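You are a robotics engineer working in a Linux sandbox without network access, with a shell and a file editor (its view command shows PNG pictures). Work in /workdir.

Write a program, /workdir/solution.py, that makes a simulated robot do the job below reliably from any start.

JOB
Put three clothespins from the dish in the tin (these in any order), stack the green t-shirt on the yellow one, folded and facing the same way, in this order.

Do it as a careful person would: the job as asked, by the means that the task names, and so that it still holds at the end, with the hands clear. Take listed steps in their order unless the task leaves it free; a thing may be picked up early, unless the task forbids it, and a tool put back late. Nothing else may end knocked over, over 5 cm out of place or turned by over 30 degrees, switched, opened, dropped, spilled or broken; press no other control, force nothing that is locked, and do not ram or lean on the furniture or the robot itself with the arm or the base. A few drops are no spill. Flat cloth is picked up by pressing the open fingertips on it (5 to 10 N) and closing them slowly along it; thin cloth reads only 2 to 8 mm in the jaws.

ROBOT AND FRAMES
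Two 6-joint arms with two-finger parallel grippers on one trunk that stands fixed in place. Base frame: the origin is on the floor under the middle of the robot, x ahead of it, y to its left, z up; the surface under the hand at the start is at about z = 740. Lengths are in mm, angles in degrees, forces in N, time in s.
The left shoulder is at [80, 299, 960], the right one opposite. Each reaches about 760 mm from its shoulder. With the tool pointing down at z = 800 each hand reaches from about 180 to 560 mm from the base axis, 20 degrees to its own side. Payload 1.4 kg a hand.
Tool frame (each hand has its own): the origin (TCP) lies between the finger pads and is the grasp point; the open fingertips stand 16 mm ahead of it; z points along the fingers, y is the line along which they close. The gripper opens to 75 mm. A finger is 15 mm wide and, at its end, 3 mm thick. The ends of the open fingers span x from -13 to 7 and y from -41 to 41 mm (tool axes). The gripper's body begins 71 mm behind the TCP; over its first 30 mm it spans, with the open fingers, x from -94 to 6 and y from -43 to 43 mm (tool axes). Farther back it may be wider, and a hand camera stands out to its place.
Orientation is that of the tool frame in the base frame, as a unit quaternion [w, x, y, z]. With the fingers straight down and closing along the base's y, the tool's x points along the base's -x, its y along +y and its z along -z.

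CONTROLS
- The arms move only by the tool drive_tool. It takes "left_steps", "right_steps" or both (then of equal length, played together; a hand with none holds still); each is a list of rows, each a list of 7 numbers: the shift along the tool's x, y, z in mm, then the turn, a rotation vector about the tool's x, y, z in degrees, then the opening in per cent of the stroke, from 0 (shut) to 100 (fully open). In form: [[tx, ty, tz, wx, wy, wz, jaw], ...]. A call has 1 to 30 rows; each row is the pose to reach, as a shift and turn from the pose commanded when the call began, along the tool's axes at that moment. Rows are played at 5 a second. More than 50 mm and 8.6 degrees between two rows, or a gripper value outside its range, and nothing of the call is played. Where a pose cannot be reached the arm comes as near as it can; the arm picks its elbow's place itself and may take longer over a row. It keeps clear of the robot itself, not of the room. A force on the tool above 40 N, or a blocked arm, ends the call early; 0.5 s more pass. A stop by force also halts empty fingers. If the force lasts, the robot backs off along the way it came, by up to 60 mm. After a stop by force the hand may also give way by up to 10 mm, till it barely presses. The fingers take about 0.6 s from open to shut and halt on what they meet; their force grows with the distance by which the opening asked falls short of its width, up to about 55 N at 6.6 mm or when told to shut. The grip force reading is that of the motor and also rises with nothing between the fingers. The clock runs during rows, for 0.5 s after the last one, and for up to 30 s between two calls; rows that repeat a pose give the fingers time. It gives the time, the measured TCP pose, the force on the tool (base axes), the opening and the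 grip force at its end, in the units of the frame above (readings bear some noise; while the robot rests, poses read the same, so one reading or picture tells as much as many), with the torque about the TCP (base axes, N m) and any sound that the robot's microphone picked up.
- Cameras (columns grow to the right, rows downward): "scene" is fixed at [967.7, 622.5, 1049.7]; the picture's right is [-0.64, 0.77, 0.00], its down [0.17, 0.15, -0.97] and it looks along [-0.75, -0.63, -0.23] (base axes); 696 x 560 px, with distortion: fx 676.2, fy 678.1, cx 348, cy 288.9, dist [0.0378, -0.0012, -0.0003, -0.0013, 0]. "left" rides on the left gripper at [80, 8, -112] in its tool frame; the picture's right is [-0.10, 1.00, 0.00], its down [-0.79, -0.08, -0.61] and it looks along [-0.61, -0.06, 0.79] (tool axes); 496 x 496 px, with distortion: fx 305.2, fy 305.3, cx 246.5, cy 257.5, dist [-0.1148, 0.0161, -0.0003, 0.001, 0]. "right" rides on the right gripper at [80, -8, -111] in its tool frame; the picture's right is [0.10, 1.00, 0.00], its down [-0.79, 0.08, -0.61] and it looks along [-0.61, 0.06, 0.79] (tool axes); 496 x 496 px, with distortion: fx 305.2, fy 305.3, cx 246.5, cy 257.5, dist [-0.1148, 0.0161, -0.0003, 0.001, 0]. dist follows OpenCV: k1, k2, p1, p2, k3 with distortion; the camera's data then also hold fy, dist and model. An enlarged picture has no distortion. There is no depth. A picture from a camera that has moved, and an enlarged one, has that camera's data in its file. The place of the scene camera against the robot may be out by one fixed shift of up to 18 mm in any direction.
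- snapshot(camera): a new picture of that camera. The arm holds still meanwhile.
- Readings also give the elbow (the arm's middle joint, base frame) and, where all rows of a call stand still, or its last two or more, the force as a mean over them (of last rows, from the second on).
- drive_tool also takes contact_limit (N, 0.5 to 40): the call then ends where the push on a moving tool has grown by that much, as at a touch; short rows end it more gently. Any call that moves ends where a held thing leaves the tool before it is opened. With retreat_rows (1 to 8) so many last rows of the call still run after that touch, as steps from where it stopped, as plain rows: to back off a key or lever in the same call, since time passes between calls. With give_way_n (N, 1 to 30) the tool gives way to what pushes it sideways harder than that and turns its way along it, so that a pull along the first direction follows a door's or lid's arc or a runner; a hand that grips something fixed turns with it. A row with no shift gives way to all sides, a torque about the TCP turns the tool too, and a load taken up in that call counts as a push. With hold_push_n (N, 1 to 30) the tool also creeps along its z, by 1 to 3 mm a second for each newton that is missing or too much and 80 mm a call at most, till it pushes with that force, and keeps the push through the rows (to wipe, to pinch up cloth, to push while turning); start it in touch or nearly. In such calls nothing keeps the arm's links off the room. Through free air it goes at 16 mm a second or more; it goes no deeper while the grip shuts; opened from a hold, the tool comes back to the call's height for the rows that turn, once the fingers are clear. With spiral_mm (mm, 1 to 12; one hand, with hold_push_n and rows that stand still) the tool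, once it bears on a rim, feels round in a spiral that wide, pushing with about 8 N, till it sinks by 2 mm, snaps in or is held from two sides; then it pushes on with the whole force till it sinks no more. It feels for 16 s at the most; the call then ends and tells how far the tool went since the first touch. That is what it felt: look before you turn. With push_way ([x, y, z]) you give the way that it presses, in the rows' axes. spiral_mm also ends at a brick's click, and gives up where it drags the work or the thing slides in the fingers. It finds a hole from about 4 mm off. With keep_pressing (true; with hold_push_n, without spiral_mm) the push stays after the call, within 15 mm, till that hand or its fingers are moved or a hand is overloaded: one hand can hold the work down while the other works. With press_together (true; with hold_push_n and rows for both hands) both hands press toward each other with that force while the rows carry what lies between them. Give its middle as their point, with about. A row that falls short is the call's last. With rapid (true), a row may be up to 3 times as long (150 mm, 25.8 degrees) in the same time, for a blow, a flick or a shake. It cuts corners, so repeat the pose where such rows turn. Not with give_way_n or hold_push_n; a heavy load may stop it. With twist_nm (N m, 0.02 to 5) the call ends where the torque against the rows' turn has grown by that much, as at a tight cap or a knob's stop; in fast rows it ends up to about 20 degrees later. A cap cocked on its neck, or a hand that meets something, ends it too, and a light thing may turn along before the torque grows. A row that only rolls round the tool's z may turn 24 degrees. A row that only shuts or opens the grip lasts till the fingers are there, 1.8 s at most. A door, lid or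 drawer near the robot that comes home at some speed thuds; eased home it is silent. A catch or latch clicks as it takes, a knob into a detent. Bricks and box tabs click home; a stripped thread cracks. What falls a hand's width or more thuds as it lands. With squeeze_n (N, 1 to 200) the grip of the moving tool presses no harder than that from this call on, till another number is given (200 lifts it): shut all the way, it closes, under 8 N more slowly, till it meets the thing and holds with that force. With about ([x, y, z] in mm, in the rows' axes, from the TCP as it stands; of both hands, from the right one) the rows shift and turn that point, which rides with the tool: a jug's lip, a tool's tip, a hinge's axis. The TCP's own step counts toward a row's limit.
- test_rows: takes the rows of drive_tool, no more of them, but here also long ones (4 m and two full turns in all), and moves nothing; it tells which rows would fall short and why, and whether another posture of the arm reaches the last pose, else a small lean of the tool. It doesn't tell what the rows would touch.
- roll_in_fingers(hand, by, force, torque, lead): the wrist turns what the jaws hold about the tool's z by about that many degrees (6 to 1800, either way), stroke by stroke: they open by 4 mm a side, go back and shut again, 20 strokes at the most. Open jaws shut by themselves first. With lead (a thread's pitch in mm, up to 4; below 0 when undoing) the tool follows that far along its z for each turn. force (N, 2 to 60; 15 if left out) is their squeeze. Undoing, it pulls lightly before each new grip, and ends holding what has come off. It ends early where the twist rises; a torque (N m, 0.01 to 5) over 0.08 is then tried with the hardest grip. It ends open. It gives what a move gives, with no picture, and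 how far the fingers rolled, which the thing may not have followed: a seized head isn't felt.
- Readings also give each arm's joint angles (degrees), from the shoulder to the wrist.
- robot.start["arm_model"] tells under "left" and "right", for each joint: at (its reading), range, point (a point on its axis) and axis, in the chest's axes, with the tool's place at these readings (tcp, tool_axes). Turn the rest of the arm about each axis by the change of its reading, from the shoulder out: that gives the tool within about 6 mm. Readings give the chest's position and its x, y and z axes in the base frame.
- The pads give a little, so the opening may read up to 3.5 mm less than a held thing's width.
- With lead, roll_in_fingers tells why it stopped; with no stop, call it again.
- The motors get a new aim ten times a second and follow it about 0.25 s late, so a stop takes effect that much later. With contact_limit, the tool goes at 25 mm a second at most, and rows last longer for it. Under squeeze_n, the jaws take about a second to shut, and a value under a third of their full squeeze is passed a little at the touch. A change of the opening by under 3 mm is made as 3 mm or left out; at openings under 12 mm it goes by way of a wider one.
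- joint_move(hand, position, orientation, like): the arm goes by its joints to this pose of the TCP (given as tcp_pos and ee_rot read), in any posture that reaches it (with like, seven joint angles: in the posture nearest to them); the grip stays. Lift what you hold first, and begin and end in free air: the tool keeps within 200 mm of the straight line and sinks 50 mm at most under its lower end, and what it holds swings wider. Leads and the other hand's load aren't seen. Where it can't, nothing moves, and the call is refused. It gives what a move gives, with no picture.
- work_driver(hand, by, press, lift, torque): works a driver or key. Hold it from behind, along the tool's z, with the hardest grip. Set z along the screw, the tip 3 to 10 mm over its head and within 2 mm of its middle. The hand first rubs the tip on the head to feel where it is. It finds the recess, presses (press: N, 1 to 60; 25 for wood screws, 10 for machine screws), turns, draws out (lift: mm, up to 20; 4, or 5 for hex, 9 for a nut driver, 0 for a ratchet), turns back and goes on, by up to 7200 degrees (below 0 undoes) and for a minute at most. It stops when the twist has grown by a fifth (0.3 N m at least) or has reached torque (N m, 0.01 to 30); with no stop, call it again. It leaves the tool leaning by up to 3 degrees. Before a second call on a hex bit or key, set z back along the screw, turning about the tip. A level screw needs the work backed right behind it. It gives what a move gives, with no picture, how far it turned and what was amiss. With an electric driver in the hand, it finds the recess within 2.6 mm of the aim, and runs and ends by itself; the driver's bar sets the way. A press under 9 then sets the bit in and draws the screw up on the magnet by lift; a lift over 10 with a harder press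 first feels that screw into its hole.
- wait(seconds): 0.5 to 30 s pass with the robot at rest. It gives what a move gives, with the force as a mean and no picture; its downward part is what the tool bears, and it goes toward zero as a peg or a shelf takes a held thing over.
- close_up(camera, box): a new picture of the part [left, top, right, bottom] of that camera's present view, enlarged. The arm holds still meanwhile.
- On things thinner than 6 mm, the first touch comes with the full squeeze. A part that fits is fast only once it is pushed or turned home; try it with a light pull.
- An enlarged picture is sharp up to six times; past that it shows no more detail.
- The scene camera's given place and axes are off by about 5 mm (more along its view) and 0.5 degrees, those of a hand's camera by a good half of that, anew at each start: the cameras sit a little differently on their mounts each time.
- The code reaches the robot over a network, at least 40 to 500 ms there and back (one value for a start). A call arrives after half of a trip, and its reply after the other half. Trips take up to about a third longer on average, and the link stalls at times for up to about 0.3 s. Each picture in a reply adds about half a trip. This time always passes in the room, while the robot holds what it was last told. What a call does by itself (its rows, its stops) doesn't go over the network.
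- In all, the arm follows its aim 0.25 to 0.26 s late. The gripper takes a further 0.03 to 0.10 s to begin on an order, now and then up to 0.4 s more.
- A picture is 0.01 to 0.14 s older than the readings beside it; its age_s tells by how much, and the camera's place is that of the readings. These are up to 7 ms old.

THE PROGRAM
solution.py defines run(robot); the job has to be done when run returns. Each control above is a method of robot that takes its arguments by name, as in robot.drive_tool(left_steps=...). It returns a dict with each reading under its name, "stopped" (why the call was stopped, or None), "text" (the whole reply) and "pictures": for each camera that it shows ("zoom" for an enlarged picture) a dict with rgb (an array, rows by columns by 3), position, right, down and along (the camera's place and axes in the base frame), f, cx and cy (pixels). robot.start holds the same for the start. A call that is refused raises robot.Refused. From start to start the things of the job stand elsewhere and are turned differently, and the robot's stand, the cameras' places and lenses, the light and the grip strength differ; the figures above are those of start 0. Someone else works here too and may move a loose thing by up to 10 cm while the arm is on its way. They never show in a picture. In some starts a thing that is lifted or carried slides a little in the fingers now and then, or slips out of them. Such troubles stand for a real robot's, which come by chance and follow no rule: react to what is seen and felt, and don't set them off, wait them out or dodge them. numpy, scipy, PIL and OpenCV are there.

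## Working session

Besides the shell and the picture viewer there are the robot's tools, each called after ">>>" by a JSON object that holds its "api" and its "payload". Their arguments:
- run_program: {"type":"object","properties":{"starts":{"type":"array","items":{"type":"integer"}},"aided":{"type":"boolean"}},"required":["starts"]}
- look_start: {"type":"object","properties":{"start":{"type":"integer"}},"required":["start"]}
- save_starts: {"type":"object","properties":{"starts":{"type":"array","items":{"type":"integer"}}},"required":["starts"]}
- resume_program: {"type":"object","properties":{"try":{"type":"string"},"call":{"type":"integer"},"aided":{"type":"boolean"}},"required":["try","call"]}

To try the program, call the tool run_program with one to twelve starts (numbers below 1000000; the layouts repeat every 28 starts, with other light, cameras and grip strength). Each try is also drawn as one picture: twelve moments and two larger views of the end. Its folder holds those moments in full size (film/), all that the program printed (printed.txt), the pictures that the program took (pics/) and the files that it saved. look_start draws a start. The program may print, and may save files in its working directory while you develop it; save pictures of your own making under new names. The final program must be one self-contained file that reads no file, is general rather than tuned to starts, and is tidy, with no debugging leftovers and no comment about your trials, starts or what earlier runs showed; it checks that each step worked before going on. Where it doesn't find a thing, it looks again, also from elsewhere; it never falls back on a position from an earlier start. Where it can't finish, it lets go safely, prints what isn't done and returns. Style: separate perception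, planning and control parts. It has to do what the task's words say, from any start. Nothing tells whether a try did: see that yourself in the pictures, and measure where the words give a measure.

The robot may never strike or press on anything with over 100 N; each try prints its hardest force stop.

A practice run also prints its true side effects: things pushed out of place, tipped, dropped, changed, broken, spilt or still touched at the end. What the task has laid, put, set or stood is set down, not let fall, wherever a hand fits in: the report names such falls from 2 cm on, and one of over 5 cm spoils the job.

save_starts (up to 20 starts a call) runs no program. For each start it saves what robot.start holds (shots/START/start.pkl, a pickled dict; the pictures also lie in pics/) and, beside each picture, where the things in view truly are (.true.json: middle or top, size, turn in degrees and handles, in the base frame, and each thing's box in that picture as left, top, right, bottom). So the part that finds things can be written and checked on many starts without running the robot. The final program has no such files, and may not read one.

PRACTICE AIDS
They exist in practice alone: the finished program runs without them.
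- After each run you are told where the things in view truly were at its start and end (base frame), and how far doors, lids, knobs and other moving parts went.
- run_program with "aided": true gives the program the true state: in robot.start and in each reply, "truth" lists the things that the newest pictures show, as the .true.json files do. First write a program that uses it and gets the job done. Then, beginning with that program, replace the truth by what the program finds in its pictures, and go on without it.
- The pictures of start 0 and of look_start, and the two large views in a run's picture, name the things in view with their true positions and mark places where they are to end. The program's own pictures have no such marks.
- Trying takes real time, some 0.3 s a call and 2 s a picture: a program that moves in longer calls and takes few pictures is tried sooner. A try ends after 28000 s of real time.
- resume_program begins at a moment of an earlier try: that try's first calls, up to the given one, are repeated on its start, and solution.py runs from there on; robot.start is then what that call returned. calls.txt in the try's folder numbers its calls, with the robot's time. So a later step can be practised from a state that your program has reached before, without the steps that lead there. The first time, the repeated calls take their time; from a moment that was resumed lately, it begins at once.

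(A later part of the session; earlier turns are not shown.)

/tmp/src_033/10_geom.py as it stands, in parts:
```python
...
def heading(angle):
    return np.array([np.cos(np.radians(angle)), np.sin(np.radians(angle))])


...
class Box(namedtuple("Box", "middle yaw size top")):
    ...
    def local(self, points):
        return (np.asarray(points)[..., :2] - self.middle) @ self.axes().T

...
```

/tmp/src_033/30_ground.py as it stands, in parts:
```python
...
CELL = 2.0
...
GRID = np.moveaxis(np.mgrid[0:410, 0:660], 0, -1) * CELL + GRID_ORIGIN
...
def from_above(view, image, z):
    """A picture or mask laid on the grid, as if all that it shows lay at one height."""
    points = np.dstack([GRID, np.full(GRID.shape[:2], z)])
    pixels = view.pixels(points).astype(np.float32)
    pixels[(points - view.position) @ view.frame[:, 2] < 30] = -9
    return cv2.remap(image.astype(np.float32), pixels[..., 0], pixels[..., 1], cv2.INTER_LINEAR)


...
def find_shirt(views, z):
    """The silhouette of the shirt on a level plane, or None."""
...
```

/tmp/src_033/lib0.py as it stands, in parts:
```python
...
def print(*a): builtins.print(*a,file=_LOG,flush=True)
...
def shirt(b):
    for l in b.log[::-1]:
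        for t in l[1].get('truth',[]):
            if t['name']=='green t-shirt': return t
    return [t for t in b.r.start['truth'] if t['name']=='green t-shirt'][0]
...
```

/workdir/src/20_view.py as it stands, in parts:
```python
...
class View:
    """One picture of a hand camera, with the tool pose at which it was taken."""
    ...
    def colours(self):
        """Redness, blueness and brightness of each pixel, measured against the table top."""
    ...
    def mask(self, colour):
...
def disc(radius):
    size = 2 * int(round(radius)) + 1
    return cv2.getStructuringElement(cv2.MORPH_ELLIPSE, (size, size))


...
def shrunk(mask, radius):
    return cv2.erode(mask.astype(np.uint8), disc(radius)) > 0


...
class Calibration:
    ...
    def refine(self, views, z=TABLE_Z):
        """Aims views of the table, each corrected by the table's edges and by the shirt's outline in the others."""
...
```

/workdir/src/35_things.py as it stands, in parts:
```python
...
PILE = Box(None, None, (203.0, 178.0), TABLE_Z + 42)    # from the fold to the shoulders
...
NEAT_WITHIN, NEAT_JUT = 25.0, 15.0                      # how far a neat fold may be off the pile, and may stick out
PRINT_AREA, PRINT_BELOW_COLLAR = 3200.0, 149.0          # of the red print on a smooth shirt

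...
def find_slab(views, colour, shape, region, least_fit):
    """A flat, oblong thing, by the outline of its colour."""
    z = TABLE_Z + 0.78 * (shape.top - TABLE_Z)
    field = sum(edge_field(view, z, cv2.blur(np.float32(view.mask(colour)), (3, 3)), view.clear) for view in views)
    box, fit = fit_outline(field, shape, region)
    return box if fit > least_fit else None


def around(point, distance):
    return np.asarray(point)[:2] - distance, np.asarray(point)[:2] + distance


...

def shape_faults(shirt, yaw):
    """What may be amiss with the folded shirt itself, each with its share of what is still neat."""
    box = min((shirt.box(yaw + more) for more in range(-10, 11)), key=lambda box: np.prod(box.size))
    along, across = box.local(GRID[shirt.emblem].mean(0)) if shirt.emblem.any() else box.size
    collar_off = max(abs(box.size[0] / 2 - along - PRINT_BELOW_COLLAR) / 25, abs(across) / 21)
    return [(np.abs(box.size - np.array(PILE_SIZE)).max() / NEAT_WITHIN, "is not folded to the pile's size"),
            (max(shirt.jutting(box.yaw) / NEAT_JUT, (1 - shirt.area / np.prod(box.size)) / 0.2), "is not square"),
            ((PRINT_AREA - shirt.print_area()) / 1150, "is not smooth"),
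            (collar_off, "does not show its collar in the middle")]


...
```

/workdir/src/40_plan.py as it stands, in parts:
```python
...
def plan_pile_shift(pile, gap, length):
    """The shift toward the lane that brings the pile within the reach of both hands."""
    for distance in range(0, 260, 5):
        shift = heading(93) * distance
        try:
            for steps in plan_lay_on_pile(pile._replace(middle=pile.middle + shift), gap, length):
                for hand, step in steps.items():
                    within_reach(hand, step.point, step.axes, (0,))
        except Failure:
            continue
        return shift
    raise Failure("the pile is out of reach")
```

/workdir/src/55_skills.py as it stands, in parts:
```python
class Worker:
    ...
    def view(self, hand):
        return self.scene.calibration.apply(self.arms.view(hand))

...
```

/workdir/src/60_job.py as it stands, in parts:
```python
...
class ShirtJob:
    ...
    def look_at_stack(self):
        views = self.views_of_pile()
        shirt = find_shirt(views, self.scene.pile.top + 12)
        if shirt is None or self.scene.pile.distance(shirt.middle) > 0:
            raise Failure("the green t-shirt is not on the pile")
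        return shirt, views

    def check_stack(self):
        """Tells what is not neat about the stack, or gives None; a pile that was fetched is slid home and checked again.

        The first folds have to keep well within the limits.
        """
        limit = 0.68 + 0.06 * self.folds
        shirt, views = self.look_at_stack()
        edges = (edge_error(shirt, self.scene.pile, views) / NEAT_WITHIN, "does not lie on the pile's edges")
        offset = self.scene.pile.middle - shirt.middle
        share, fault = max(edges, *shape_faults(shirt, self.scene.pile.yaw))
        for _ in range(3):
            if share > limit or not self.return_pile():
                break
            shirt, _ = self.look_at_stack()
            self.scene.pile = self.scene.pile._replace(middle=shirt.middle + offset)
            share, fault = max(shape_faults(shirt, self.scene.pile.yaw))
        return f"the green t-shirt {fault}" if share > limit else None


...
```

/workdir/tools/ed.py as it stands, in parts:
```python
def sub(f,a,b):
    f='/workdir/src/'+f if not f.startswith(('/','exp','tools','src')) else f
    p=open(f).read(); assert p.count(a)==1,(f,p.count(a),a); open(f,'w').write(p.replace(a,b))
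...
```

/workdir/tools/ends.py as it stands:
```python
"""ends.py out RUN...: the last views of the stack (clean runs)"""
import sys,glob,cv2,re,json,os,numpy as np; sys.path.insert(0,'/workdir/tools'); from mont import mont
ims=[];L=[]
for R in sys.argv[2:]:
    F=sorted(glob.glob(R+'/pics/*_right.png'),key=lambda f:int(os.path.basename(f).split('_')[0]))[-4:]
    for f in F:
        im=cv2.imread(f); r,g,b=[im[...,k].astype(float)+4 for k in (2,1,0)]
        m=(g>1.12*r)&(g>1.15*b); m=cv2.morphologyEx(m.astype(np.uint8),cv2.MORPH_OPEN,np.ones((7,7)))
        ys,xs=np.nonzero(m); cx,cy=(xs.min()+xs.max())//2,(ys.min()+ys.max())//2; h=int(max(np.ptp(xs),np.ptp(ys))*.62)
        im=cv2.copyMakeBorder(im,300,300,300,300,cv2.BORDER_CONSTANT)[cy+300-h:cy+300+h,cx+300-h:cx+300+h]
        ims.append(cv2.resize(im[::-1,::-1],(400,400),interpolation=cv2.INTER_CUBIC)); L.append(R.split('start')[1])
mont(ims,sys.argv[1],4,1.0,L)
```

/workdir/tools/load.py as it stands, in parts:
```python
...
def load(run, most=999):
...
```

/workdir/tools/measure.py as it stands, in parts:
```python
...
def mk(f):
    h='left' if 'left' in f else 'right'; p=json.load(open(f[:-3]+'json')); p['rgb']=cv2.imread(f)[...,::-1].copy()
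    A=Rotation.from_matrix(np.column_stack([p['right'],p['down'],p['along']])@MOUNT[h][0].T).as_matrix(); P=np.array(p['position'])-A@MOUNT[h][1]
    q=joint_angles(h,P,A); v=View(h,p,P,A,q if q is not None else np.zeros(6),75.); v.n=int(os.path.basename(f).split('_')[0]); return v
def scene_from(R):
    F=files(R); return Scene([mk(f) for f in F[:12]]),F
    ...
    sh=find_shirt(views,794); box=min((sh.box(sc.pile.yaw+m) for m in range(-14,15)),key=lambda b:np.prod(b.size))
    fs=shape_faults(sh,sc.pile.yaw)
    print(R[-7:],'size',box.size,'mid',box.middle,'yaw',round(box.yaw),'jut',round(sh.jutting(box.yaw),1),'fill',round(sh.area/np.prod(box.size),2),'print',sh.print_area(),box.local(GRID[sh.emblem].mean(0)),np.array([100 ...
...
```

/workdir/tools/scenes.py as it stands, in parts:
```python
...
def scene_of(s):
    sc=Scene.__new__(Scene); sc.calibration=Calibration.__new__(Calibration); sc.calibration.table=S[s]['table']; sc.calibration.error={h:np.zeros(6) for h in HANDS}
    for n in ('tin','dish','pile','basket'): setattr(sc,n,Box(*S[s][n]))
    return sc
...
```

```bash
cd /workdir; cat > /tmp/d82.py <<'EOF'
import sys; __name__='x'; exec(open('tools/measure.py').read())
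R='runs/033_start82'
sc,F=scene_from(R); print(sc.pile)
# groups of four successive right views
g=[];cur=[]
for f in F:
    if 'right' in f: cur.append(f)
    else:
        if len(cur)>=5: g.append(cur)
        cur=[]
if len(cur)>=4: g.append(cur)
for c in g:
    c=c[len(c)%4:] if len(c)%4 else c
    for k in range(0,len(c),4):
        views=[sc.calibration.refine([mk(f)])[0] for f in c[k:k+4]]
        p=find_slab(views,'yellow',PILE,around(sc.pile.middle,260),0.3)
        sh=find_shirt(views,794)
        s=None
        if sh is not None:
            box=min((sh.box(sc.pile.yaw+m) for m in range(-14,15)),key=lambda b:np.prod(b.size)); s=(box.middle.round(),round(box.yaw),np.array([100*s for s,_ in shape_faults(sh,box.yaw)]).round())
        print([v.n for v in views],p and (p.middle,round(p.yaw,1)),s,flush=True)
EOF
timeout 250 python3 /tmp/d82.py
```

```text
Box(middle=array([ 432., -468.]), yaw=np.float64(8.75), size=(203.0, 178.0), top=782.0)
[227, 229, 232, 234] (array([ 432., -470.]), np.float64(8.0)) (array([ 373., -176.]), 16, array([335., 289., 278., 962.]))
[239, 242, 244, 246] (array([ 418., -350.]), np.float64(11.2)) (array([ 358., -138.]), 12, array([ 152.,  108.,  278., 1034.]))
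[265, 267, 269, 271] None (array([ 419., -358.]), 14, array([26., 94., 48., 44.]))
[605, 607, 609, 611] (array([ 440., -462.]), np.float64(9.5)) (array([ 382., -172.]), 16, array([392., 220., 278., 886.]))
[616, 618, 620, 622] (array([ 428., -354.]), np.float64(12.0)) (array([ 354., -129.]), 15, array([ 135.,  167.,  278., 1016.]))
[641, 643, 645, 647] None (array([ 430., -364.]), 16, array([61., 82., 74., 10.]))
[940, 942, 945, 947] (array([ 448., -458.]), np.float64(9.5)) (array([ 379., -173.]), 21, array([379., 236., 278., 937.]))
[952, 954, 956, 958] (array([ 438., -342.]), np.float64(10.5)) (array([ 360., -131.]), 21, array([ 128.,  121.,  278., 1035.]))
[976, 978, 980, 982] None (array([ 436., -341.]), 12, array([65., 88., 36., 61.]))
[988, 990, 992, 994] None (array([ 458., -456.]), 9, array([68., 80., 53., 70.]))
[1177, 1179, 1181, 1183] (array([ 460., -456.]), np.float64(7.2)) None
[1188, 1190, 1192, 1194] (array([ 450., -330.]), np.float64(8.8)) (array([ 360., -125.]), 23, array([ 159.,  130.,  278., 1048.]))
[1213, 1215, 1217, 1219] None (array([ 444., -332.]), 8, array([31., 77., 40., 29.]))
[1224, 1226, 1228, 1230] None (array([ 462., -458.]), 5, array([33., 88., 57., 41.]))
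[1414, 1416, 1418, 1420] (array([ 470., -454.]), np.float64(5.5)) None
[1425, 1427, 1429, 1431] (array([ 458., -302.]), np.float64(6.5)) (array([ 355., -128.]), 7, array([ 139.,  106.,  278., 1014.]))
[1449, 1451, 1453, 1455] (array([ 474., -302.]), np.float64(10.2)) (array([ 456., -312.]), 8, array([52., 47., 15., 26.]))
[1461, 1463, 1465, 1467] (array([ 484., -460.]), np.float64(5.8)) (array([ 471., -470.]), 5, array([59., 52., 41., 16.]))
```

```bash
cd /workdir; cat > /tmp/cr3.py <<'EOF'
import sys; __name__='x'; exec(open('tools/measure.py').read())
data={}
for f in ('/tmp/cr1.pkl','/tmp/cr2.pkl'): data.update(pickle.load(open(f,'rb')))
for s,(vd,yaw) in data.items():
    views=[]
    for d in vd: v=View.__new__(View); v.__dict__.update(d); views.append(v)
    sh=find_shirt(views,794); box=sh.box(yaw)
    front=(sh.depth>14)&(box.local(GRID)[...,0]<box.size[0]/2-60)
    v=views[0]
    dark=cv2.morphologyEx(np.log(v.colours()[2]+0.02),cv2.MORPH_BLACKHAT,disc(4))*shrunk(v.mask('green'),5)
    m=from_above(v,dark,800)[front]; med=np.median(m)
    print(s,round(float(med),3),round(float(np.percentile(m,99)),3),int((m>0.12).sum()*4),int((m>0.09+2*med).sum()*4),int((m>0.08+2*med).sum()*4))
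EOF
python3 /tmp/cr3.py
cat > /tmp/py.py <<'EOF'
__name__='x'; exec(open('/workdir/tools/scenes.py').read())
for s in sorted(S):
    sc=scene_of(s); sh=plan_pile_shift(sc.pile,125,225); print(s,sc.pile.middle.round(),round(sc.pile.yaw),sh.round())
EOF
timeout 100 python3 /tmp/py.py
```

```text
73 0.003 0.057 0 0 4
77 0.005 0.063 0 0 16
78 0.006 0.072 0 12 20
79 0.004 0.057 0 0 8
80 0.004 0.065 0 0 24
81 0.007 0.074 8 20 40
82 0.005 0.064 0 0 0
83 0.004 0.05 0 0 4
85 0.005 0.061 0 0 0
87 0.003 0.092 176 220 244
88 0.005 0.064 0 0 0
92 0.006 0.073 36 72 108
56 0.007 0.076 12 40 48
58 0.004 0.063 0 0 0
61 0.002 0.051 0 0 0
62 0.004 0.058 0 0 0
63 0.007 0.077 4 28 56
65 0.007 0.068 0 0 24
67 0.005 0.064 0 0 0
68 0.003 0.063 0 4 12
70 0.006 0.064 0 8 12
71 0.008 0.075 0 0 16
75 0.004 0.062 0 0 4
76 0.001 0.064 0 0 16
0 [ 444. -394.] 9 [-2. 35.]
1 [ 426. -356.] 6 [-0.  0.]
2 [ 436. -362.] 0 [-2. 30.]
3 [ 436. -394.] 0 [-3. 60.]
4 [ 428. -446.] 2 [-5. 95.]
5 [ 436. -404.] -7 [-5. 95.]
6 [ 430. -300.] 1 [-0.  0.]
9 [ 422. -298.] 0 [-0.  0.]
10 [ 436. -314.] 11 [-0.  0.]
12 [ 366. -272.] 0 [-0.  0.]
14 [ 428. -396.] 3 [-2. 45.]
15 [ 434. -498.] 5 [ -7. 140.]
19 [ 434. -356.] -4 [-2. 35.]
20 [ 424. -446.] 5 [-4. 85.]
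23 [ 390. -286.] 0 [-0.  0.]
25 [ 424. -356.] 0 [-1. 15.]
26 [ 434. -474.] 8 [ -6. 110.]
27 [ 444. -356.] -12 [-4. 70.]
```

```bash
cd /workdir; python3 - <<'EOF'
exec(open('tools/ed.py').read())
sub('src/35_things.py','''def shape_faults(shirt, yaw):
''','''def crease_area(shirt, box, view):
    """How much of the folded shirt's front, below its collar, a view shows as thin dark lines."""
    front = (shirt.depth > 14) & (box.local(GRID)[..., 0] < box.size[0] / 2 - 60)
    lines = cv2.morphologyEx(np.log(view.colours()[2] + 0.02), cv2.MORPH_BLACKHAT, disc(4)) * shrunk(view.mask("green"), 5)
    darkness = from_above(view, lines, PILE.top + 18)[front]
    return (darkness > 0.11 + 2 * np.median(darkness)).sum() * CELL ** 2 if len(darkness) else 0.0


def shape_faults(shirt, yaw, view):
''')
sub('src/35_things.py','''            (collar_off, "does not show''','''            (crease_area(shirt, box, view) / NEAT_CREASE, "is creased"),
            (collar_off, "does not show''')
sub('src/35_things.py','''PRINT_AREA, PRINT_BELOW''','''NEAT_CREASE = 120.0                                     # the area of dark lines that a smooth front may show
PRINT_AREA, PRINT_BELOW''')
sub('src/60_job.py','max(edges, *shape_faults(shirt, self.scene.pile.yaw))','max(edges, *shape_faults(shirt, self.scene.pile.yaw, views[0]))')
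sub('src/60_job.py','''            shirt, _ = self.look_at_stack()''','''            shirt, views = self.look_at_stack()''')
sub('src/60_job.py','max(shape_faults(shirt, self.scene.pile.yaw))','max(shape_faults(shirt, self.scene.pile.yaw, views[0]))')
sub('src/40_plan.py','shift = heading(93) * distance','shift = heading(90 + max(pile.yaw, 3)) * distance')
sub('tools/measure.py','shape_faults(sh,sc.pile.yaw)','shape_faults(sh,sc.pile.yaw,views[0])')
EOF
tools/mk.sh; diff -r src /tmp/src_033; cat > /tmp/cr4.py <<'EOF'
import sys; __name__='x'; exec(open('tools/measure.py').read())
data={}
for f in ('/tmp/cr1.pkl','/tmp/cr2.pkl'): data.update(pickle.load(open(f,'rb')))
for s,(vd,yaw) in data.items():
    views=[]
    for d in vd: v=View.__new__(View); v.__dict__.update(d); views.append(v)
    sh=find_shirt(views,794)
    print(s,[int(100*a) for a,_ in shape_faults(sh,yaw,views[0])],end=' | ')
EOF
(python3 /tmp/cr4.py > /tmp/o1 2>&1 &) ; (timeout 100 python3 /tmp/py.py > /tmp/o2 2>&1 &); for s in 0 26 15 10; do (timeout 200 python3 tools/dry.py $s > /tmp/dry$s 2>&1 &); done; sleep 45; cat /tmp/o1 /tmp/o2 /tmp/dry0 /tmp/dry26 /tmp/dry15 /tmp/dry10
```

```text
diff -r src/35_things.py /tmp/src_033/35_things.py
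13d12
< NEAT_CREASE = 120.0                                     # the area of dark lines that a smooth front may show
117,125c116
< def crease_area(shirt, box, view):
<     """How much of the folded shirt's front, below its collar, a view shows as thin dark lines."""
<     front = (shirt.depth > 14) & (box.local(GRID)[..., 0] < box.size[0] / 2 - 60)
<     lines = cv2.morphologyEx(np.log(view.colours()[2] + 0.02), cv2.MORPH_BLACKHAT, disc(4)) * shrunk(view.mask("green"), 5)
<     darkness = from_above(view, lines, PILE.top + 18)[front]
<     return (darkness > 0.11 + 2 * np.median(darkness)).sum() * CELL ** 2 if len(darkness) else 0.0
< 
< 
< def shape_faults(shirt, yaw, view):
---
> def shape_faults(shirt, yaw):
133d123
<             (crease_area(shirt, box, view) / NEAT_CREASE, "is creased"),
diff -r src/40_plan.py /tmp/src_033/40_plan.py
282c282
<         shift = heading(90 + max(pile.yaw, 3)) * distance
---
>         shift = heading(93) * distance
diff -r src/60_job.py /tmp/src_033/60_job.py
393c393
<         share, fault = max(edges, *shape_faults(shirt, self.scene.pile.yaw, views[0]))
---
>         share, fault = max(edges, *shape_faults(shirt, self.scene.pile.yaw))
397c397
<             shirt, views = self.look_at_stack()
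---
>             shirt, _ = self.look_at_stack()
399c399
<             share, fault = max(shape_faults(shirt, self.scene.pile.yaw, views[0]))
---
>             share, fault = max(shape_faults(shirt, self.scene.pile.yaw))
73 [68, 38, 24, 0, 20] | 77 [42, 68, 12, 0, 39] | 78 [45, 43, 31, 0, 10] | 79 [27, 59, 20, 0, 22] | 80 [6, 59, 20, 0, 37] | 81 [38, 67, 37, 6, 27] | 82 [59, 51, 40, 0, 16] | 83 [35, 42, 16, 0, 15] | 85 [22, 32, 16, 0, 24] | 87 [27, 53, 28, 160, 12] | 88 [50, 47, 36, 0, 66] | 92 [52, 62, 25, 30, 52] | 56 [23, 66, 17, 10, 49] | 58 [41, 58, 12, 0, 37] | 61 [15, 35, -22, 0, 43] | 62 [61, 49, -16, 0, 49] | 63 [20, 68, -4, 3, 43] | 65 [68, 48, -24, 0, 42] | 67 [43, 49, 8, 0, 22] | 68 [28, 50, 20, 0, 26] | 70 [31, 42, 51, 0, 24] | 71 [40, 37, 32, 0, 15] | 75 [34, 51, -10, 0, 61] | 76 [9, 53, 28, 0, 7] | 0 [ 444. -394.] 9 [-5. 35.]
1 [ 426. -356.] 6 [-0.  0.]
2 [ 436. -362.] 0 [-2. 30.]
3 [ 436. -394.] 0 [-3. 60.]
4 [ 428. -446.] 2 [-5. 95.]
5 [ 436. -404.] -7 [-5. 95.]
6 [ 430. -300.] 1 [-0.  0.]
9 [ 422. -298.] 0 [-0.  0.]
10 [ 436. -314.] 11 [-0.  0.]
12 [ 366. -272.] 0 [-0.  0.]
14 [ 428. -396.] 3 [-2. 45.]
15 [ 434. -498.] 5 [-12. 140.]
19 [ 434. -356.] -4 [-2. 35.]
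20 [ 424. -446.] 5 [-7. 80.]
23 [ 390. -286.] 0 [-0.  0.]
25 [ 424. -356.] 0 [-1. 15.]
26 [ 434. -474.] 8 [-14.  99.]
27 [ 444. -356.] -12 [-4. 70.]
  hit do/pick_up {168}
  hit do/pick_up {168}
  hit mv/put_in {135}
  hit mv/put_in {135}
  hit mv/put_in {135}
  hit do/pick_up {168}
  hit do/pick_up {168}
  hit mv/put_in {135}
  hit mv/put_in {135}
  hit mv/put_in {135}
  hit do/pick_up {168}
  hit do/pick_up {168}
  hit mv/put_in {135}
  hit mv/put_in {135}
  hit mv/put_in {135}
  pinch spread [None, 'corner', 'sleeves', 'diagonal', 'corner', 'diagonal'] {'left': (array([293. ,  78.5]), 30), 'right': (array([ 621.4, -242.5]), 131)}
  arms pinch/press_and_close 155
  arms press_and_close/shut 153
  arms stack/turn_onto_pile 160
start 0 pins 98 all 556 [None, 'corner', 'sleeves', 'diagonal', 'corner', 'diagonal', 'sleeves', 'hem']
  hit do/pick_up {168}
  hit do/pick_up {168}
  hit mv/put_in {135}
  hit mv/put_in {135}
  hit mv/put_in {135}
  hit do/pick_up {168}
  hit do/pick_up {168}
  hit mv/put_in {135}
  hit mv/put_in {135}
  hit mv/put_in {135}
  hit do/pick_up {168}
  hit do/pick_up {168}
  hit mv/put_in {135}
  hit mv/put_in {135}
  hit mv/put_in {135}
  arms pinch/press_and_close 154
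  arms press_and_close/shut 152
  arms stack/turn_onto_pile 159
  arms turn_onto_pile/let_go 146
start 26 pins 99 all 582 [None, 'corner', 'sleeves', 'corner', 'corner', 'diagonal', 'sleeves', 'hem']
  hit do/pick_up {168}
  hit do/pick_up {168}
  hit mv/put_in {135}
  hit mv/put_in {135}
  hit mv/put_in {135}
  hit do/pick_up {168}
  hit do/pick_up {168}
  hit mv/put_in {135}
  hit mv/put_in {135}
  hit mv/put_in {135}
  hit do/pick_up {168}
  hit do/pick_up {168}
  hit mv/put_in {135}
  hit mv/put_in {135}
  hit mv/put_in {135}
  arms pinch/press_and_close 155
  arms press_and_close/shut 153
  arms stack/turn_onto_pile 160
start 15 pins 98 all 583 [None, 'corner', 'sleeves', 'corner', 'corner', 'diagonal', 'sleeves', 'hem']
  hit do/pick_up {168}
  hit do/pick_up {168}
  hit mv/put_in {135}
  hit mv/put_in {135}
  hit mv/put_in {135}
  hit do/pick_up {168}
  hit do/pick_up {168}
  hit mv/put_in {135}
  hit mv/put_in {135}
  hit mv/put_in {135}
  hit do/pick_up {168}
  hit do/pick_up {168}
  hit mv/put_in {135}
  hit mv/put_in {135}
  hit mv/put_in {135}
  pinch spread [None, 'corner', 'sleeves', 'diagonal', 'corner', 'diagonal'] {'left': (array([293. , 198.5]), 0), 'right': (array([ 614.5, -112.7]), 214)}
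start 10 pins 97 all 524 [None, 'corner', 'sleeves', 'diagonal', 'corner', 'diagonal', 'sleeves', 'hem']
```

>>> {"api": "run_program", "payload": {"starts": [93,94,95,96,97,98,99,100,110,115], "aided": false}}

```text
start 93: the program ran to its end; ended at 1192 s after 716 calls; force stops 0; side effects: none; picture: runs/034_start93/film.png
truly, at the start (base frame, mm): clothespin middle [605.0, 306.0, 752.0], turned -118.0 degrees; wash tin top [380.0, 391.0, 744.0], turned -90.0 degrees; clothespin middle [559.0, 331.0, 752.0], turned -118.0 degrees; clothespin middle [513.0, 355.0, 752.0], turned -118.0 degrees; green t-shirt middle [490.0, 93.0, 775.0], its own corners (two of the hem, then the upper outer ends) [[497.0, 137.0, 741.0], [517.0, 87.0, 742.0], [499.0, -23.0, 741.0], [432.0, 132.0, 741.0]], the middle of its top edge [489.0, 63.0, 797.0], 18% lying open; tin middle [380.0, 391.0, 762.0], turned -90.0 degrees; folded yellow t-shirt middle [433.0, -295.0, 771.0], turned -89.0 degrees; folded blue t-shirt middle [432.0, -292.0, 750.0], turned -91.0 degrees; dish middle [559.0, 331.0, 744.0], turned -118.0 degrees
truly, at the end (base frame, mm): clothespin middle [380.0, 418.0, 752.0], turned -180.0 degrees; clothespin middle [387.0, 389.0, 752.0], turned -178.0 degrees; green t-shirt middle [417.0, -289.0, 798.0], its own corners (two of the hem, then the upper outer ends) [[473.0, -236.0, 791.0], [481.0, -343.0, 792.0], [488.0, -348.0, 788.0], [472.0, -289.0, 790.0]], the middle of its top edge [541.0, -278.0, 783.0], 28% lying open; tin middle [380.0, 391.0, 762.0], turned -90.0 degrees; folded yellow t-shirt middle [433.0, -295.0, 771.0], turned -89.0 degrees; folded blue t-shirt middle [432.0, -292.0, 750.0], turned -91.0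 degrees; dish middle [572.0, 322.0, 744.0], turned -117.0 degrees
Folding again: the green t-shirt is creased.
Folding again: the green t-shirt is creased.

start 94: the program ran to its end; ended at 416 s after 260 calls; force stops 0; side effects: none; picture: runs/034_start94/film.png
truly, at the start (base frame, mm): clothespin middle [566.0, 397.0, 752.0], turned -104.0 degrees; wash tin top [390.0, 404.0, 744.0], turned -93.0 degrees; clothespin middle [616.0, 384.0, 752.0], turned -104.0 degrees; clothespin middle [515.0, 409.0, 752.0], turned -104.0 degrees; green t-shirt middle [490.0, 93.0, 775.0], its own corners (two of the hem, then the upper outer ends) [[497.0, 137.0, 741.0], [517.0, 87.0, 742.0], [499.0, -23.0, 741.0], [432.0, 132.0, 741.0]], the middle of its top edge [489.0, 63.0, 797.0], 18% lying open; tin middle [390.0, 404.0, 762.0], turned -93.0 degrees; dish middle [566.0, 397.0, 744.0], turned -104.0 degrees; folded yellow t-shirt middle [444.0, -311.0, 771.0], turned -81.0 degrees; folded blue t-shirt middle [443.0, -302.0, 750.0], turned -83.0 degrees
truly, at the end (base frame, mm): clothespin middle [389.0, 380.0, 752.0], turned 177.0 degrees; clothespin middle [392.0, 435.0, 752.0], turned -2.0 degrees; clothespin middle [391.0, 406.0, 752.0], turned -2.0 degrees; green t-shirt middle [438.0, -314.0, 798.0], its own corners (two of the hem, then the upper outer ends) [[483.0, -269.0, 784.0], [509.0, -349.0, 787.0], [485.0, -314.0, 794.0], [481.0, -257.0, 786.0]], the middle of its top edge [559.0, -308.0, 782.0], 28% lying open; tin middle [390.0, 404.0, 762.0], turned -93.0 degrees; folded yellow t-shirt middle [444.0, -311.0, 771.0], turned -81.0 degrees; folded blue t-shirt middle [443.0, -302.0, 750.0], turned -83.0 degrees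; dish middle [572.0, 396.0, 744.0], turned -104.0 degrees

start 95: the program ran to its end; ended at 678 s after 376 calls; force stops 0; side effects: none; picture: runs/034_start95/film.png
truly, at the start (base frame, mm): clothespin middle [595.0, 370.0, 752.0], turned -93.0 degrees; wash tin top [380.0, 370.0, 744.0], turned -90.0 degrees; clothespin middle [491.0, 376.0, 752.0], turned -93.0 degrees; clothespin middle [543.0, 373.0, 752.0], turned -93.0 degrees; green t-shirt middle [490.0, 93.0, 775.0], its own corners (two of the hem, then the upper outer ends) [[497.0, 137.0, 741.0], [517.0, 87.0, 742.0], [499.0, -23.0, 741.0], [432.0, 132.0, 741.0]], the middle of its top edge [489.0, 63.0, 797.0], 18% lying open; tin middle [380.0, 370.0, 762.0], turned -90.0 degrees; folded yellow t-shirt middle [430.0, -270.0, 771.0], turned -86.0 degrees; folded blue t-shirt middle [430.0, -265.0, 750.0], turned -88.0 degrees; dish middle [543.0, 373.0, 744.0], turned -93.0 degrees
truly, at the end (base frame, mm): clothespin middle [379.0, 395.0, 752.0], turned -179.0 degrees; clothespin middle [384.0, 367.0, 752.0], turned 1.0 degrees; green t-shirt middle [426.0, -266.0, 797.0], its own corners (two of the hem, then the upper outer ends) [[497.0, -218.0, 790.0], [494.0, -333.0, 793.0], [458.0, -285.0, 790.0], [462.0, -248.0, 787.0]], the middle of its top edge [545.0, -271.0, 782.0], 29% lying open; tin middle [380.0, 370.0, 762.0], turned -90.0 degrees; folded yellow t-shirt middle [429.0, -270.0, 771.0], turned -85.0 degrees; folded blue t-shirt middle [430.0, -264.0, 750.0], turned -88.0 degrees; dish middle [563.0, 370.0, 744.0], turned -93.0 degrees

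start 96: the program ran to its end; ended at 1982 s after 1248 calls; force stops 0; side effects: none; picture: runs/034_start96/film.png
truly, at the start (base frame, mm): clothespin middle [560.0, 410.0, 752.0], turned -71.0 degrees; wash tin top [322.0, 383.0, 744.0], turned -69.0 degrees; clothespin middle [462.0, 376.0, 752.0], turned -71.0 degrees; clothespin middle [511.0, 393.0, 752.0], turned -71.0 degrees; green t-shirt middle [437.0, 121.0, 772.0], its own corners (two of the hem, then the upper outer ends) [[516.0, 125.0, 741.0], [444.0, 116.0, 741.0], [388.0, 219.0, 741.0], [492.0, 44.0, 741.0]], the middle of its top edge [353.0, 143.0, 745.0], 21% lying open; tin middle [322.0, 383.0, 762.0], turned -69.0 degrees; dish middle [511.0, 393.0, 744.0], turned -71.0 degrees; folded yellow t-shirt middle [376.0, -269.0, 771.0], turned -89.0 degrees; folded blue t-shirt middle [374.0, -266.0, 750.0], turned -92.0 degrees
truly, at the end (base frame, mm): clothespin middle [308.0, 413.0, 752.0], turned 23.0 degrees; clothespin middle [328.0, 389.0, 752.0], turned 22.0 degrees; green t-shirt middle [361.0, -270.0, 798.0], its own corners (two of the hem, then the upper outer ends) [[438.0, -236.0, 790.0], [423.0, -329.0, 795.0], [395.0, -206.0, 800.0], [393.0, -258.0, 809.0]], the middle of its top edge [477.0, -272.0, 783.0], 27% lying open; tin middle [322.0, 383.0, 762.0], turned -69.0 degrees; folded yellow t-shirt middle [376.0, -269.0, 771.0], turned -89.0 degrees; folded blue t-shirt middle [374.0, -266.0, 750.0], turned -92.0 degrees; dish middle [511.0, 393.0, 744.0], turned -71.0 degrees
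Folding again: the green t-shirt is creased.
Folding again: the green t-shirt is not square.
Trying again: the t-shirt slipped out of a hand.

start 97: the program ran to its end; ended at 572 s after 337 calls; force stops 0; side effects: none; picture: runs/034_start97/film.png
truly, at the start (base frame, mm): clothespin middle [505.0, 314.0, 752.0], turned -102.0 degrees; wash tin top [380.0, 301.0, 744.0], turned -98.0 degrees; clothespin middle [556.0, 302.0, 752.0], turned -102.0 degrees; clothespin middle [607.0, 291.0, 752.0], turned -102.0 degrees; green t-shirt middle [487.0, -29.0, 772.0], its own corners (two of the hem, then the upper outer ends) [[566.0, -25.0, 741.0], [494.0, -34.0, 741.0], [438.0, 69.0, 741.0], [542.0, -106.0, 741.0]], the middle of its top edge [403.0, -7.0, 745.0], 21% lying open; tin middle [380.0, 301.0, 762.0], turned -98.0 degrees; dish middle [556.0, 302.0, 744.0], turned -102.0 degrees
truly, at the end (base frame, mm): clothespin middle [376.0, 278.0, 752.0], turned 171.0 degrees; clothespin middle [386.0, 331.0, 752.0], turned 171.0 degrees; clothespin middle [382.0, 304.0, 752.0], turned -8.0 degrees; green t-shirt middle [441.0, -403.0, 797.0], its own corners (two of the hem, then the upper outer ends) [[507.0, -367.0, 788.0], [534.0, -439.0, 794.0], [499.0, -456.0, 805.0], [501.0, -394.0, 792.0]], the middle of its top edge [551.0, -400.0, 783.0], 27% lying open; tin middle [380.0, 301.0, 762.0], turned -98.0 degrees; folded yellow t-shirt middle [446.0, -403.0, 771.0], turned -82.0 degrees; folded blue t-shirt middle [447.0, -397.0, 750.0], turned -83.0 degrees; dish middle [569.0, 299.0, 744.0], turned -102.0 degrees

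start 98: the program ran to its end; ended at 1315 s after 672 calls; force stops 0; side effects: none; picture: runs/034_start98/film.png
truly, at the start (base frame, mm): clothespin middle [514.0, 254.0, 752.0], turned -95.0 degrees; wash tin top [376.0, 232.0, 744.0], turned -63.0 degrees; clothespin middle [566.0, 250.0, 752.0], turned -95.0 degrees; clothespin middle [618.0, 245.0, 752.0], turned -95.0 degrees; green t-shirt middle [490.0, -33.0, 775.0], its own corners (two of the hem, then the upper outer ends) [[483.0, -77.0, 741.0], [463.0, -27.0, 742.0], [481.0, 82.0, 741.0], [548.0, -73.0, 741.0]], the middle of its top edge [491.0, -4.0, 796.0], 18% lying open; tin middle [376.0, 232.0, 762.0], turned -63.0 degrees; dish middle [566.0, 250.0, 744.0], turned -95.0 degrees
truly, at the end (base frame, mm): clothespin middle [364.0, 255.0, 752.0], turned 28.0 degrees; clothespin middle [379.0, 231.0, 752.0], turned 27.0 degrees; green t-shirt middle [427.0, -396.0, 795.0], its own corners (two of the hem, then the upper outer ends) [[465.0, -352.0, 789.0], [498.0, -436.0, 785.0], [500.0, -454.0, 788.0], [481.0, -388.0, 782.0]], the middle of its top edge [555.0, -405.0, 767.0], 30% lying open; folded yellow t-shirt middle [433.0, -393.0, 771.0], turned -90.0 degrees; folded blue t-shirt middle [431.0, -392.0, 750.0], turned -91.0 degrees; tin middle [376.0, 232.0, 762.0], turned -63.0 degrees; dish middle [567.0, 250.0, 744.0], turned -95.0 degrees
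Trying again: the hand holds no clothespin.
Folding again: the green t-shirt is not square.

start 99: the program ran to its end; ended at 1929 s after 1205 calls; force stops 0; side effects: none; picture: runs/034_start99/film.png
truly, at the start (base frame, mm): clothespin middle [620.0, 131.0, 752.0], turned -97.0 degrees; wash tin top [390.0, 161.0, 744.0], turned -95.0 degrees; clothespin middle [568.0, 137.0, 752.0], turned -97.0 degrees; clothespin middle [516.0, 143.0, 752.0], turned -97.0 degrees; green t-shirt middle [487.0, -129.0, 772.0], its own corners (two of the hem, then the upper outer ends) [[566.0, -125.0, 741.0], [494.0, -134.0, 741.0], [438.0, -31.0, 741.0], [542.0, -206.0, 741.0]], the middle of its top edge [403.0, -107.0, 745.0], 21% lying open; tin middle [390.0, 161.0, 762.0], turned -95.0 degrees; dish middle [568.0, 137.0, 744.0], turned -97.0 degrees
truly, at the end (base frame, mm): clothespin middle [387.0, 133.0, 752.0], turned -6.0 degrees; clothespin middle [395.0, 188.0, 752.0], turned 173.0 degrees; clothespin middle [398.0, 160.0, 752.0], turned 174.0 degrees; green t-shirt middle [440.0, -484.0, 797.0], its own corners (two of the hem, then the upper outer ends) [[492.0, -482.0, 792.0], [500.0, -565.0, 789.0], [488.0, -494.0, 789.0], [505.0, -443.0, 783.0]], the middle of its top edge [558.0, -491.0, 779.0], 29% lying open; folded yellow t-shirt middle [440.0, -487.0, 771.0], turned -93.0 degrees; folded blue t-shirt middle [437.0, -490.0, 750.0], turned -93.0 degrees; tin middle [390.0, 161.0, 762.0], turned -95.0 degrees
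Folding again: the green t-shirt is creased.
Folding again: the green t-shirt is not square.
Trying again: the t-shirt slipped out of a hand.

start 100: the program ran to its end; ended at 1442 s after 709 calls; force stops 0; side effects: none; picture: runs/034_start100/film.png
truly, at the start (base frame, mm): clothespin middle [569.0, 184.0, 752.0], turned -97.0 degrees; wash tin top [387.0, 183.0, 744.0], turned -91.0 degrees; clothespin middle [517.0, 190.0, 752.0], turned -97.0 degrees; clothespin middle [620.0, 177.0, 752.0], turned -97.0 degrees; green t-shirt middle [487.0, -79.0, 772.0], its own corners (two of the hem, then the upper outer ends) [[566.0, -75.0, 741.0], [494.0, -84.0, 741.0], [438.0, 19.0, 741.0], [542.0, -156.0, 741.0]], the middle of its top edge [403.0, -57.0, 745.0], 21% lying open; tin middle [387.0, 183.0, 762.0], turned -91.0 degrees; dish middle [569.0, 184.0, 744.0], turned -97.0 degrees
truly, at the end (base frame, mm): clothespin middle [383.0, 205.0, 752.0], turned -179.0 degrees; green t-shirt middle [432.0, -456.0, 799.0], its own corners (two of the hem, then the upper outer ends) [[495.0, -415.0, 793.0], [516.0, -542.0, 785.0], [491.0, -510.0, 806.0], [479.0, -406.0, 802.0]], the middle of its top edge [537.0, -447.0, 783.0], 27% lying open; folded yellow t-shirt middle [445.0, -452.0, 771.0], turned -89.0 degrees; folded blue t-shirt middle [444.0, -451.0, 750.0], turned -90.0 degrees; tin middle [387.0, 183.0, 762.0], turned -91.0 degrees; dish middle [570.0, 183.0, 744.0], turned -97.0 degrees
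Folding again: the green t-shirt is not folded to the pile's size.

start 110: the program ran to its end; ended at 863 s after 484 calls; force stops 0; side effects: none; picture: runs/034_start110/film.png
truly, at the start (base frame, mm): clothespin middle [619.0, 155.0, 752.0], turned -86.0 degrees; wash tin top [367.0, 168.0, 744.0], turned -93.0 degrees; clothespin middle [515.0, 147.0, 752.0], turned -86.0 degrees; clothespin middle [567.0, 151.0, 752.0], turned -86.0 degrees; green t-shirt middle [490.0, -133.0, 775.0], its own corners (two of the hem, then the upper outer ends) [[483.0, -177.0, 741.0], [463.0, -127.0, 742.0], [480.0, -17.0, 741.0], [548.0, -173.0, 741.0]], the middle of its top edge [491.0, -103.0, 796.0], 18% lying open; tin middle [367.0, 168.0, 762.0], turned -93.0 degrees; dish middle [567.0, 151.0, 744.0], turned -86.0 degrees
truly, at the end (base frame, mm): clothespin middle [361.0, 141.0, 752.0], turned -4.0 degrees; clothespin middle [369.0, 197.0, 752.0], turned 178.0 degrees; clothespin middle [372.0, 166.0, 752.0], turned 178.0 degrees; green t-shirt middle [431.0, -479.0, 800.0], its own corners (two of the hem, then the upper outer ends) [[496.0, -423.0, 790.0], [508.0, -511.0, 789.0], [467.0, -493.0, 800.0], [481.0, -445.0, 802.0]], the middle of its top edge [538.0, -457.0, 783.0], 25% lying open; folded yellow t-shirt middle [436.0, -468.0, 771.0], turned -80.0 degrees; folded blue t-shirt middle [436.0, -466.0, 750.0], turned -80.0 degrees; tin middle [367.0, 168.0, 762.0], turned -93.0 degrees; dish middle [567.0, 151.0, 744.0], turned -86.0 degrees
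Folding again: the green t-shirt is not square.

start 115: the program ran to its end; ended at 2048 s after 1056 calls; force stops 0; side effects: none; picture: runs/034_start115/film.png
truly, at the start (base frame, mm): clothespin middle [616.0, 262.0, 752.0], turned -79.0 degrees; wash tin top [367.0, 273.0, 744.0], turned -93.0 degrees; clothespin middle [564.0, 253.0, 752.0], turned -79.0 degrees; clothespin middle [513.0, 243.0, 752.0], turned -79.0 degrees; green t-shirt middle [490.0, -33.0, 775.0], its own corners (two of the hem, then the upper outer ends) [[483.0, -77.0, 741.0], [463.0, -27.0, 742.0], [480.0, 83.0, 741.0], [548.0, -73.0, 741.0]], the middle of its top edge [491.0, -3.0, 796.0], 18% lying open; tin middle [367.0, 273.0, 762.0], turned -93.0 degrees; dish middle [564.0, 253.0, 744.0], turned -79.0 degrees
truly, at the end (base frame, mm): clothespin middle [369.0, 245.0, 752.0], turned -5.0 degrees; clothespin middle [371.0, 301.0, 752.0], turned -5.0 degrees; clothespin middle [370.0, 272.0, 752.0], turned 176.0 degrees; green t-shirt middle [429.0, -384.0, 797.0], its own corners (two of the hem, then the upper outer ends) [[511.0, -308.0, 789.0], [476.0, -446.0, 800.0], [507.0, -379.0, 790.0], [476.0, -349.0, 784.0]], the middle of its top edge [544.0, -413.0, 783.0], 29% lying open; folded yellow t-shirt middle [446.0, -388.0, 771.0], turned -96.0 degrees; tin middle [367.0, 273.0, 762.0], turned -93.0 degrees; folded blue t-shirt middle [445.0, -392.0, 750.0], turned -96.0 degrees; dish middle [569.0, 254.0, 744.0], turned -80.0 degrees
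Folding again: the green t-shirt is not square.
Folding again: the green t-shirt is creased.
Trying again: a move was stopped: left hand out of reach, approached as far as the arm can.
Could not set down: a move was stopped: right hand out of reach, approached as far as the arm can.
Could not set down: a move was stopped: right hand out of reach, approached as far as the arm can.
```

```bash
cd /workdir; cp -r src /tmp/src_034; python3 tools/ends.py v/e1.png runs/034_start{93,94,95,96,97}; python3 tools/ends.py v/e2.png runs/034_start{98,99,100,110,115}; timeout 500 python3 tools/measure.py v/m runs/034_start{93,94,95,96,97,98,99,100,110,115}
```

```text
start93 size [236.1 187. ] mid [ 423.3 -291.8] yaw 3 jut 5.1 fill 0.93 print 3380.0 [-35.3  12. ] [ 28.  37. -16.   0.  57.]
start94 size [223.2 194.2] mid [ 444.8 -319.5] yaw 7 jut 7.7 fill 0.9 print 2796.0 [-35.5  -4.8] [23. 52. 35.  0. 23.]
start95 size [217.6 196.7] mid [ 432.7 -269.2] yaw 1 jut 8.4 fill 0.92 print 3004.0 [-34.5  -1.3] [46. 56. 17. 27. 23.]
start96 size [224.8 184.8] mid [ 371.3 -264.9] yaw 6 jut 7.3 fill 0.94 print 3052.0 [-37.3  -6. ] [17. 48. 13.  0. 29.]
start97 size [215.1 195. ] mid [ 452.2 -410.4] yaw 11 jut 8.6 fill 0.93 print 3184.0 [-47.2  10. ] [56. 57.  1.  0. 47.]
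start98 size [232.1 188. ] mid [ 432.3 -394.3] yaw 0 jut 9.2 fill 0.91 print 3092.0 [-27.  -4.] [12. 61.  9.  0. 24.]
start99 size [229.5 187.1] mid [ 448.  -472.7] yaw -8 jut 8.0 fill 0.92 print 2872.0 [-27.7  -1.5] [23. 86. 29.  0. 14.]
tart100 size [223.  187.2] mid [ 435.5 -460.2] yaw 2 jut 7.7 fill 0.9 print 2820.0 [-37.6   1.9] [24. 51. 33.  0.  9.]
tart110 size [215.4 176.1] mid [ 440.5 -477.2] yaw 8 jut 7.1 fill 0.9 print 2692.0 [-37.3   0.5] [54. 52. 44. 20. 16.]
tart115 size [226.2 202.4] mid [ 437.5 -379.9] yaw -8 jut 11.2 fill 0.89 print 3220.0 [-35.2  -8.6] [53. 75. -2.  3. 41.]
```

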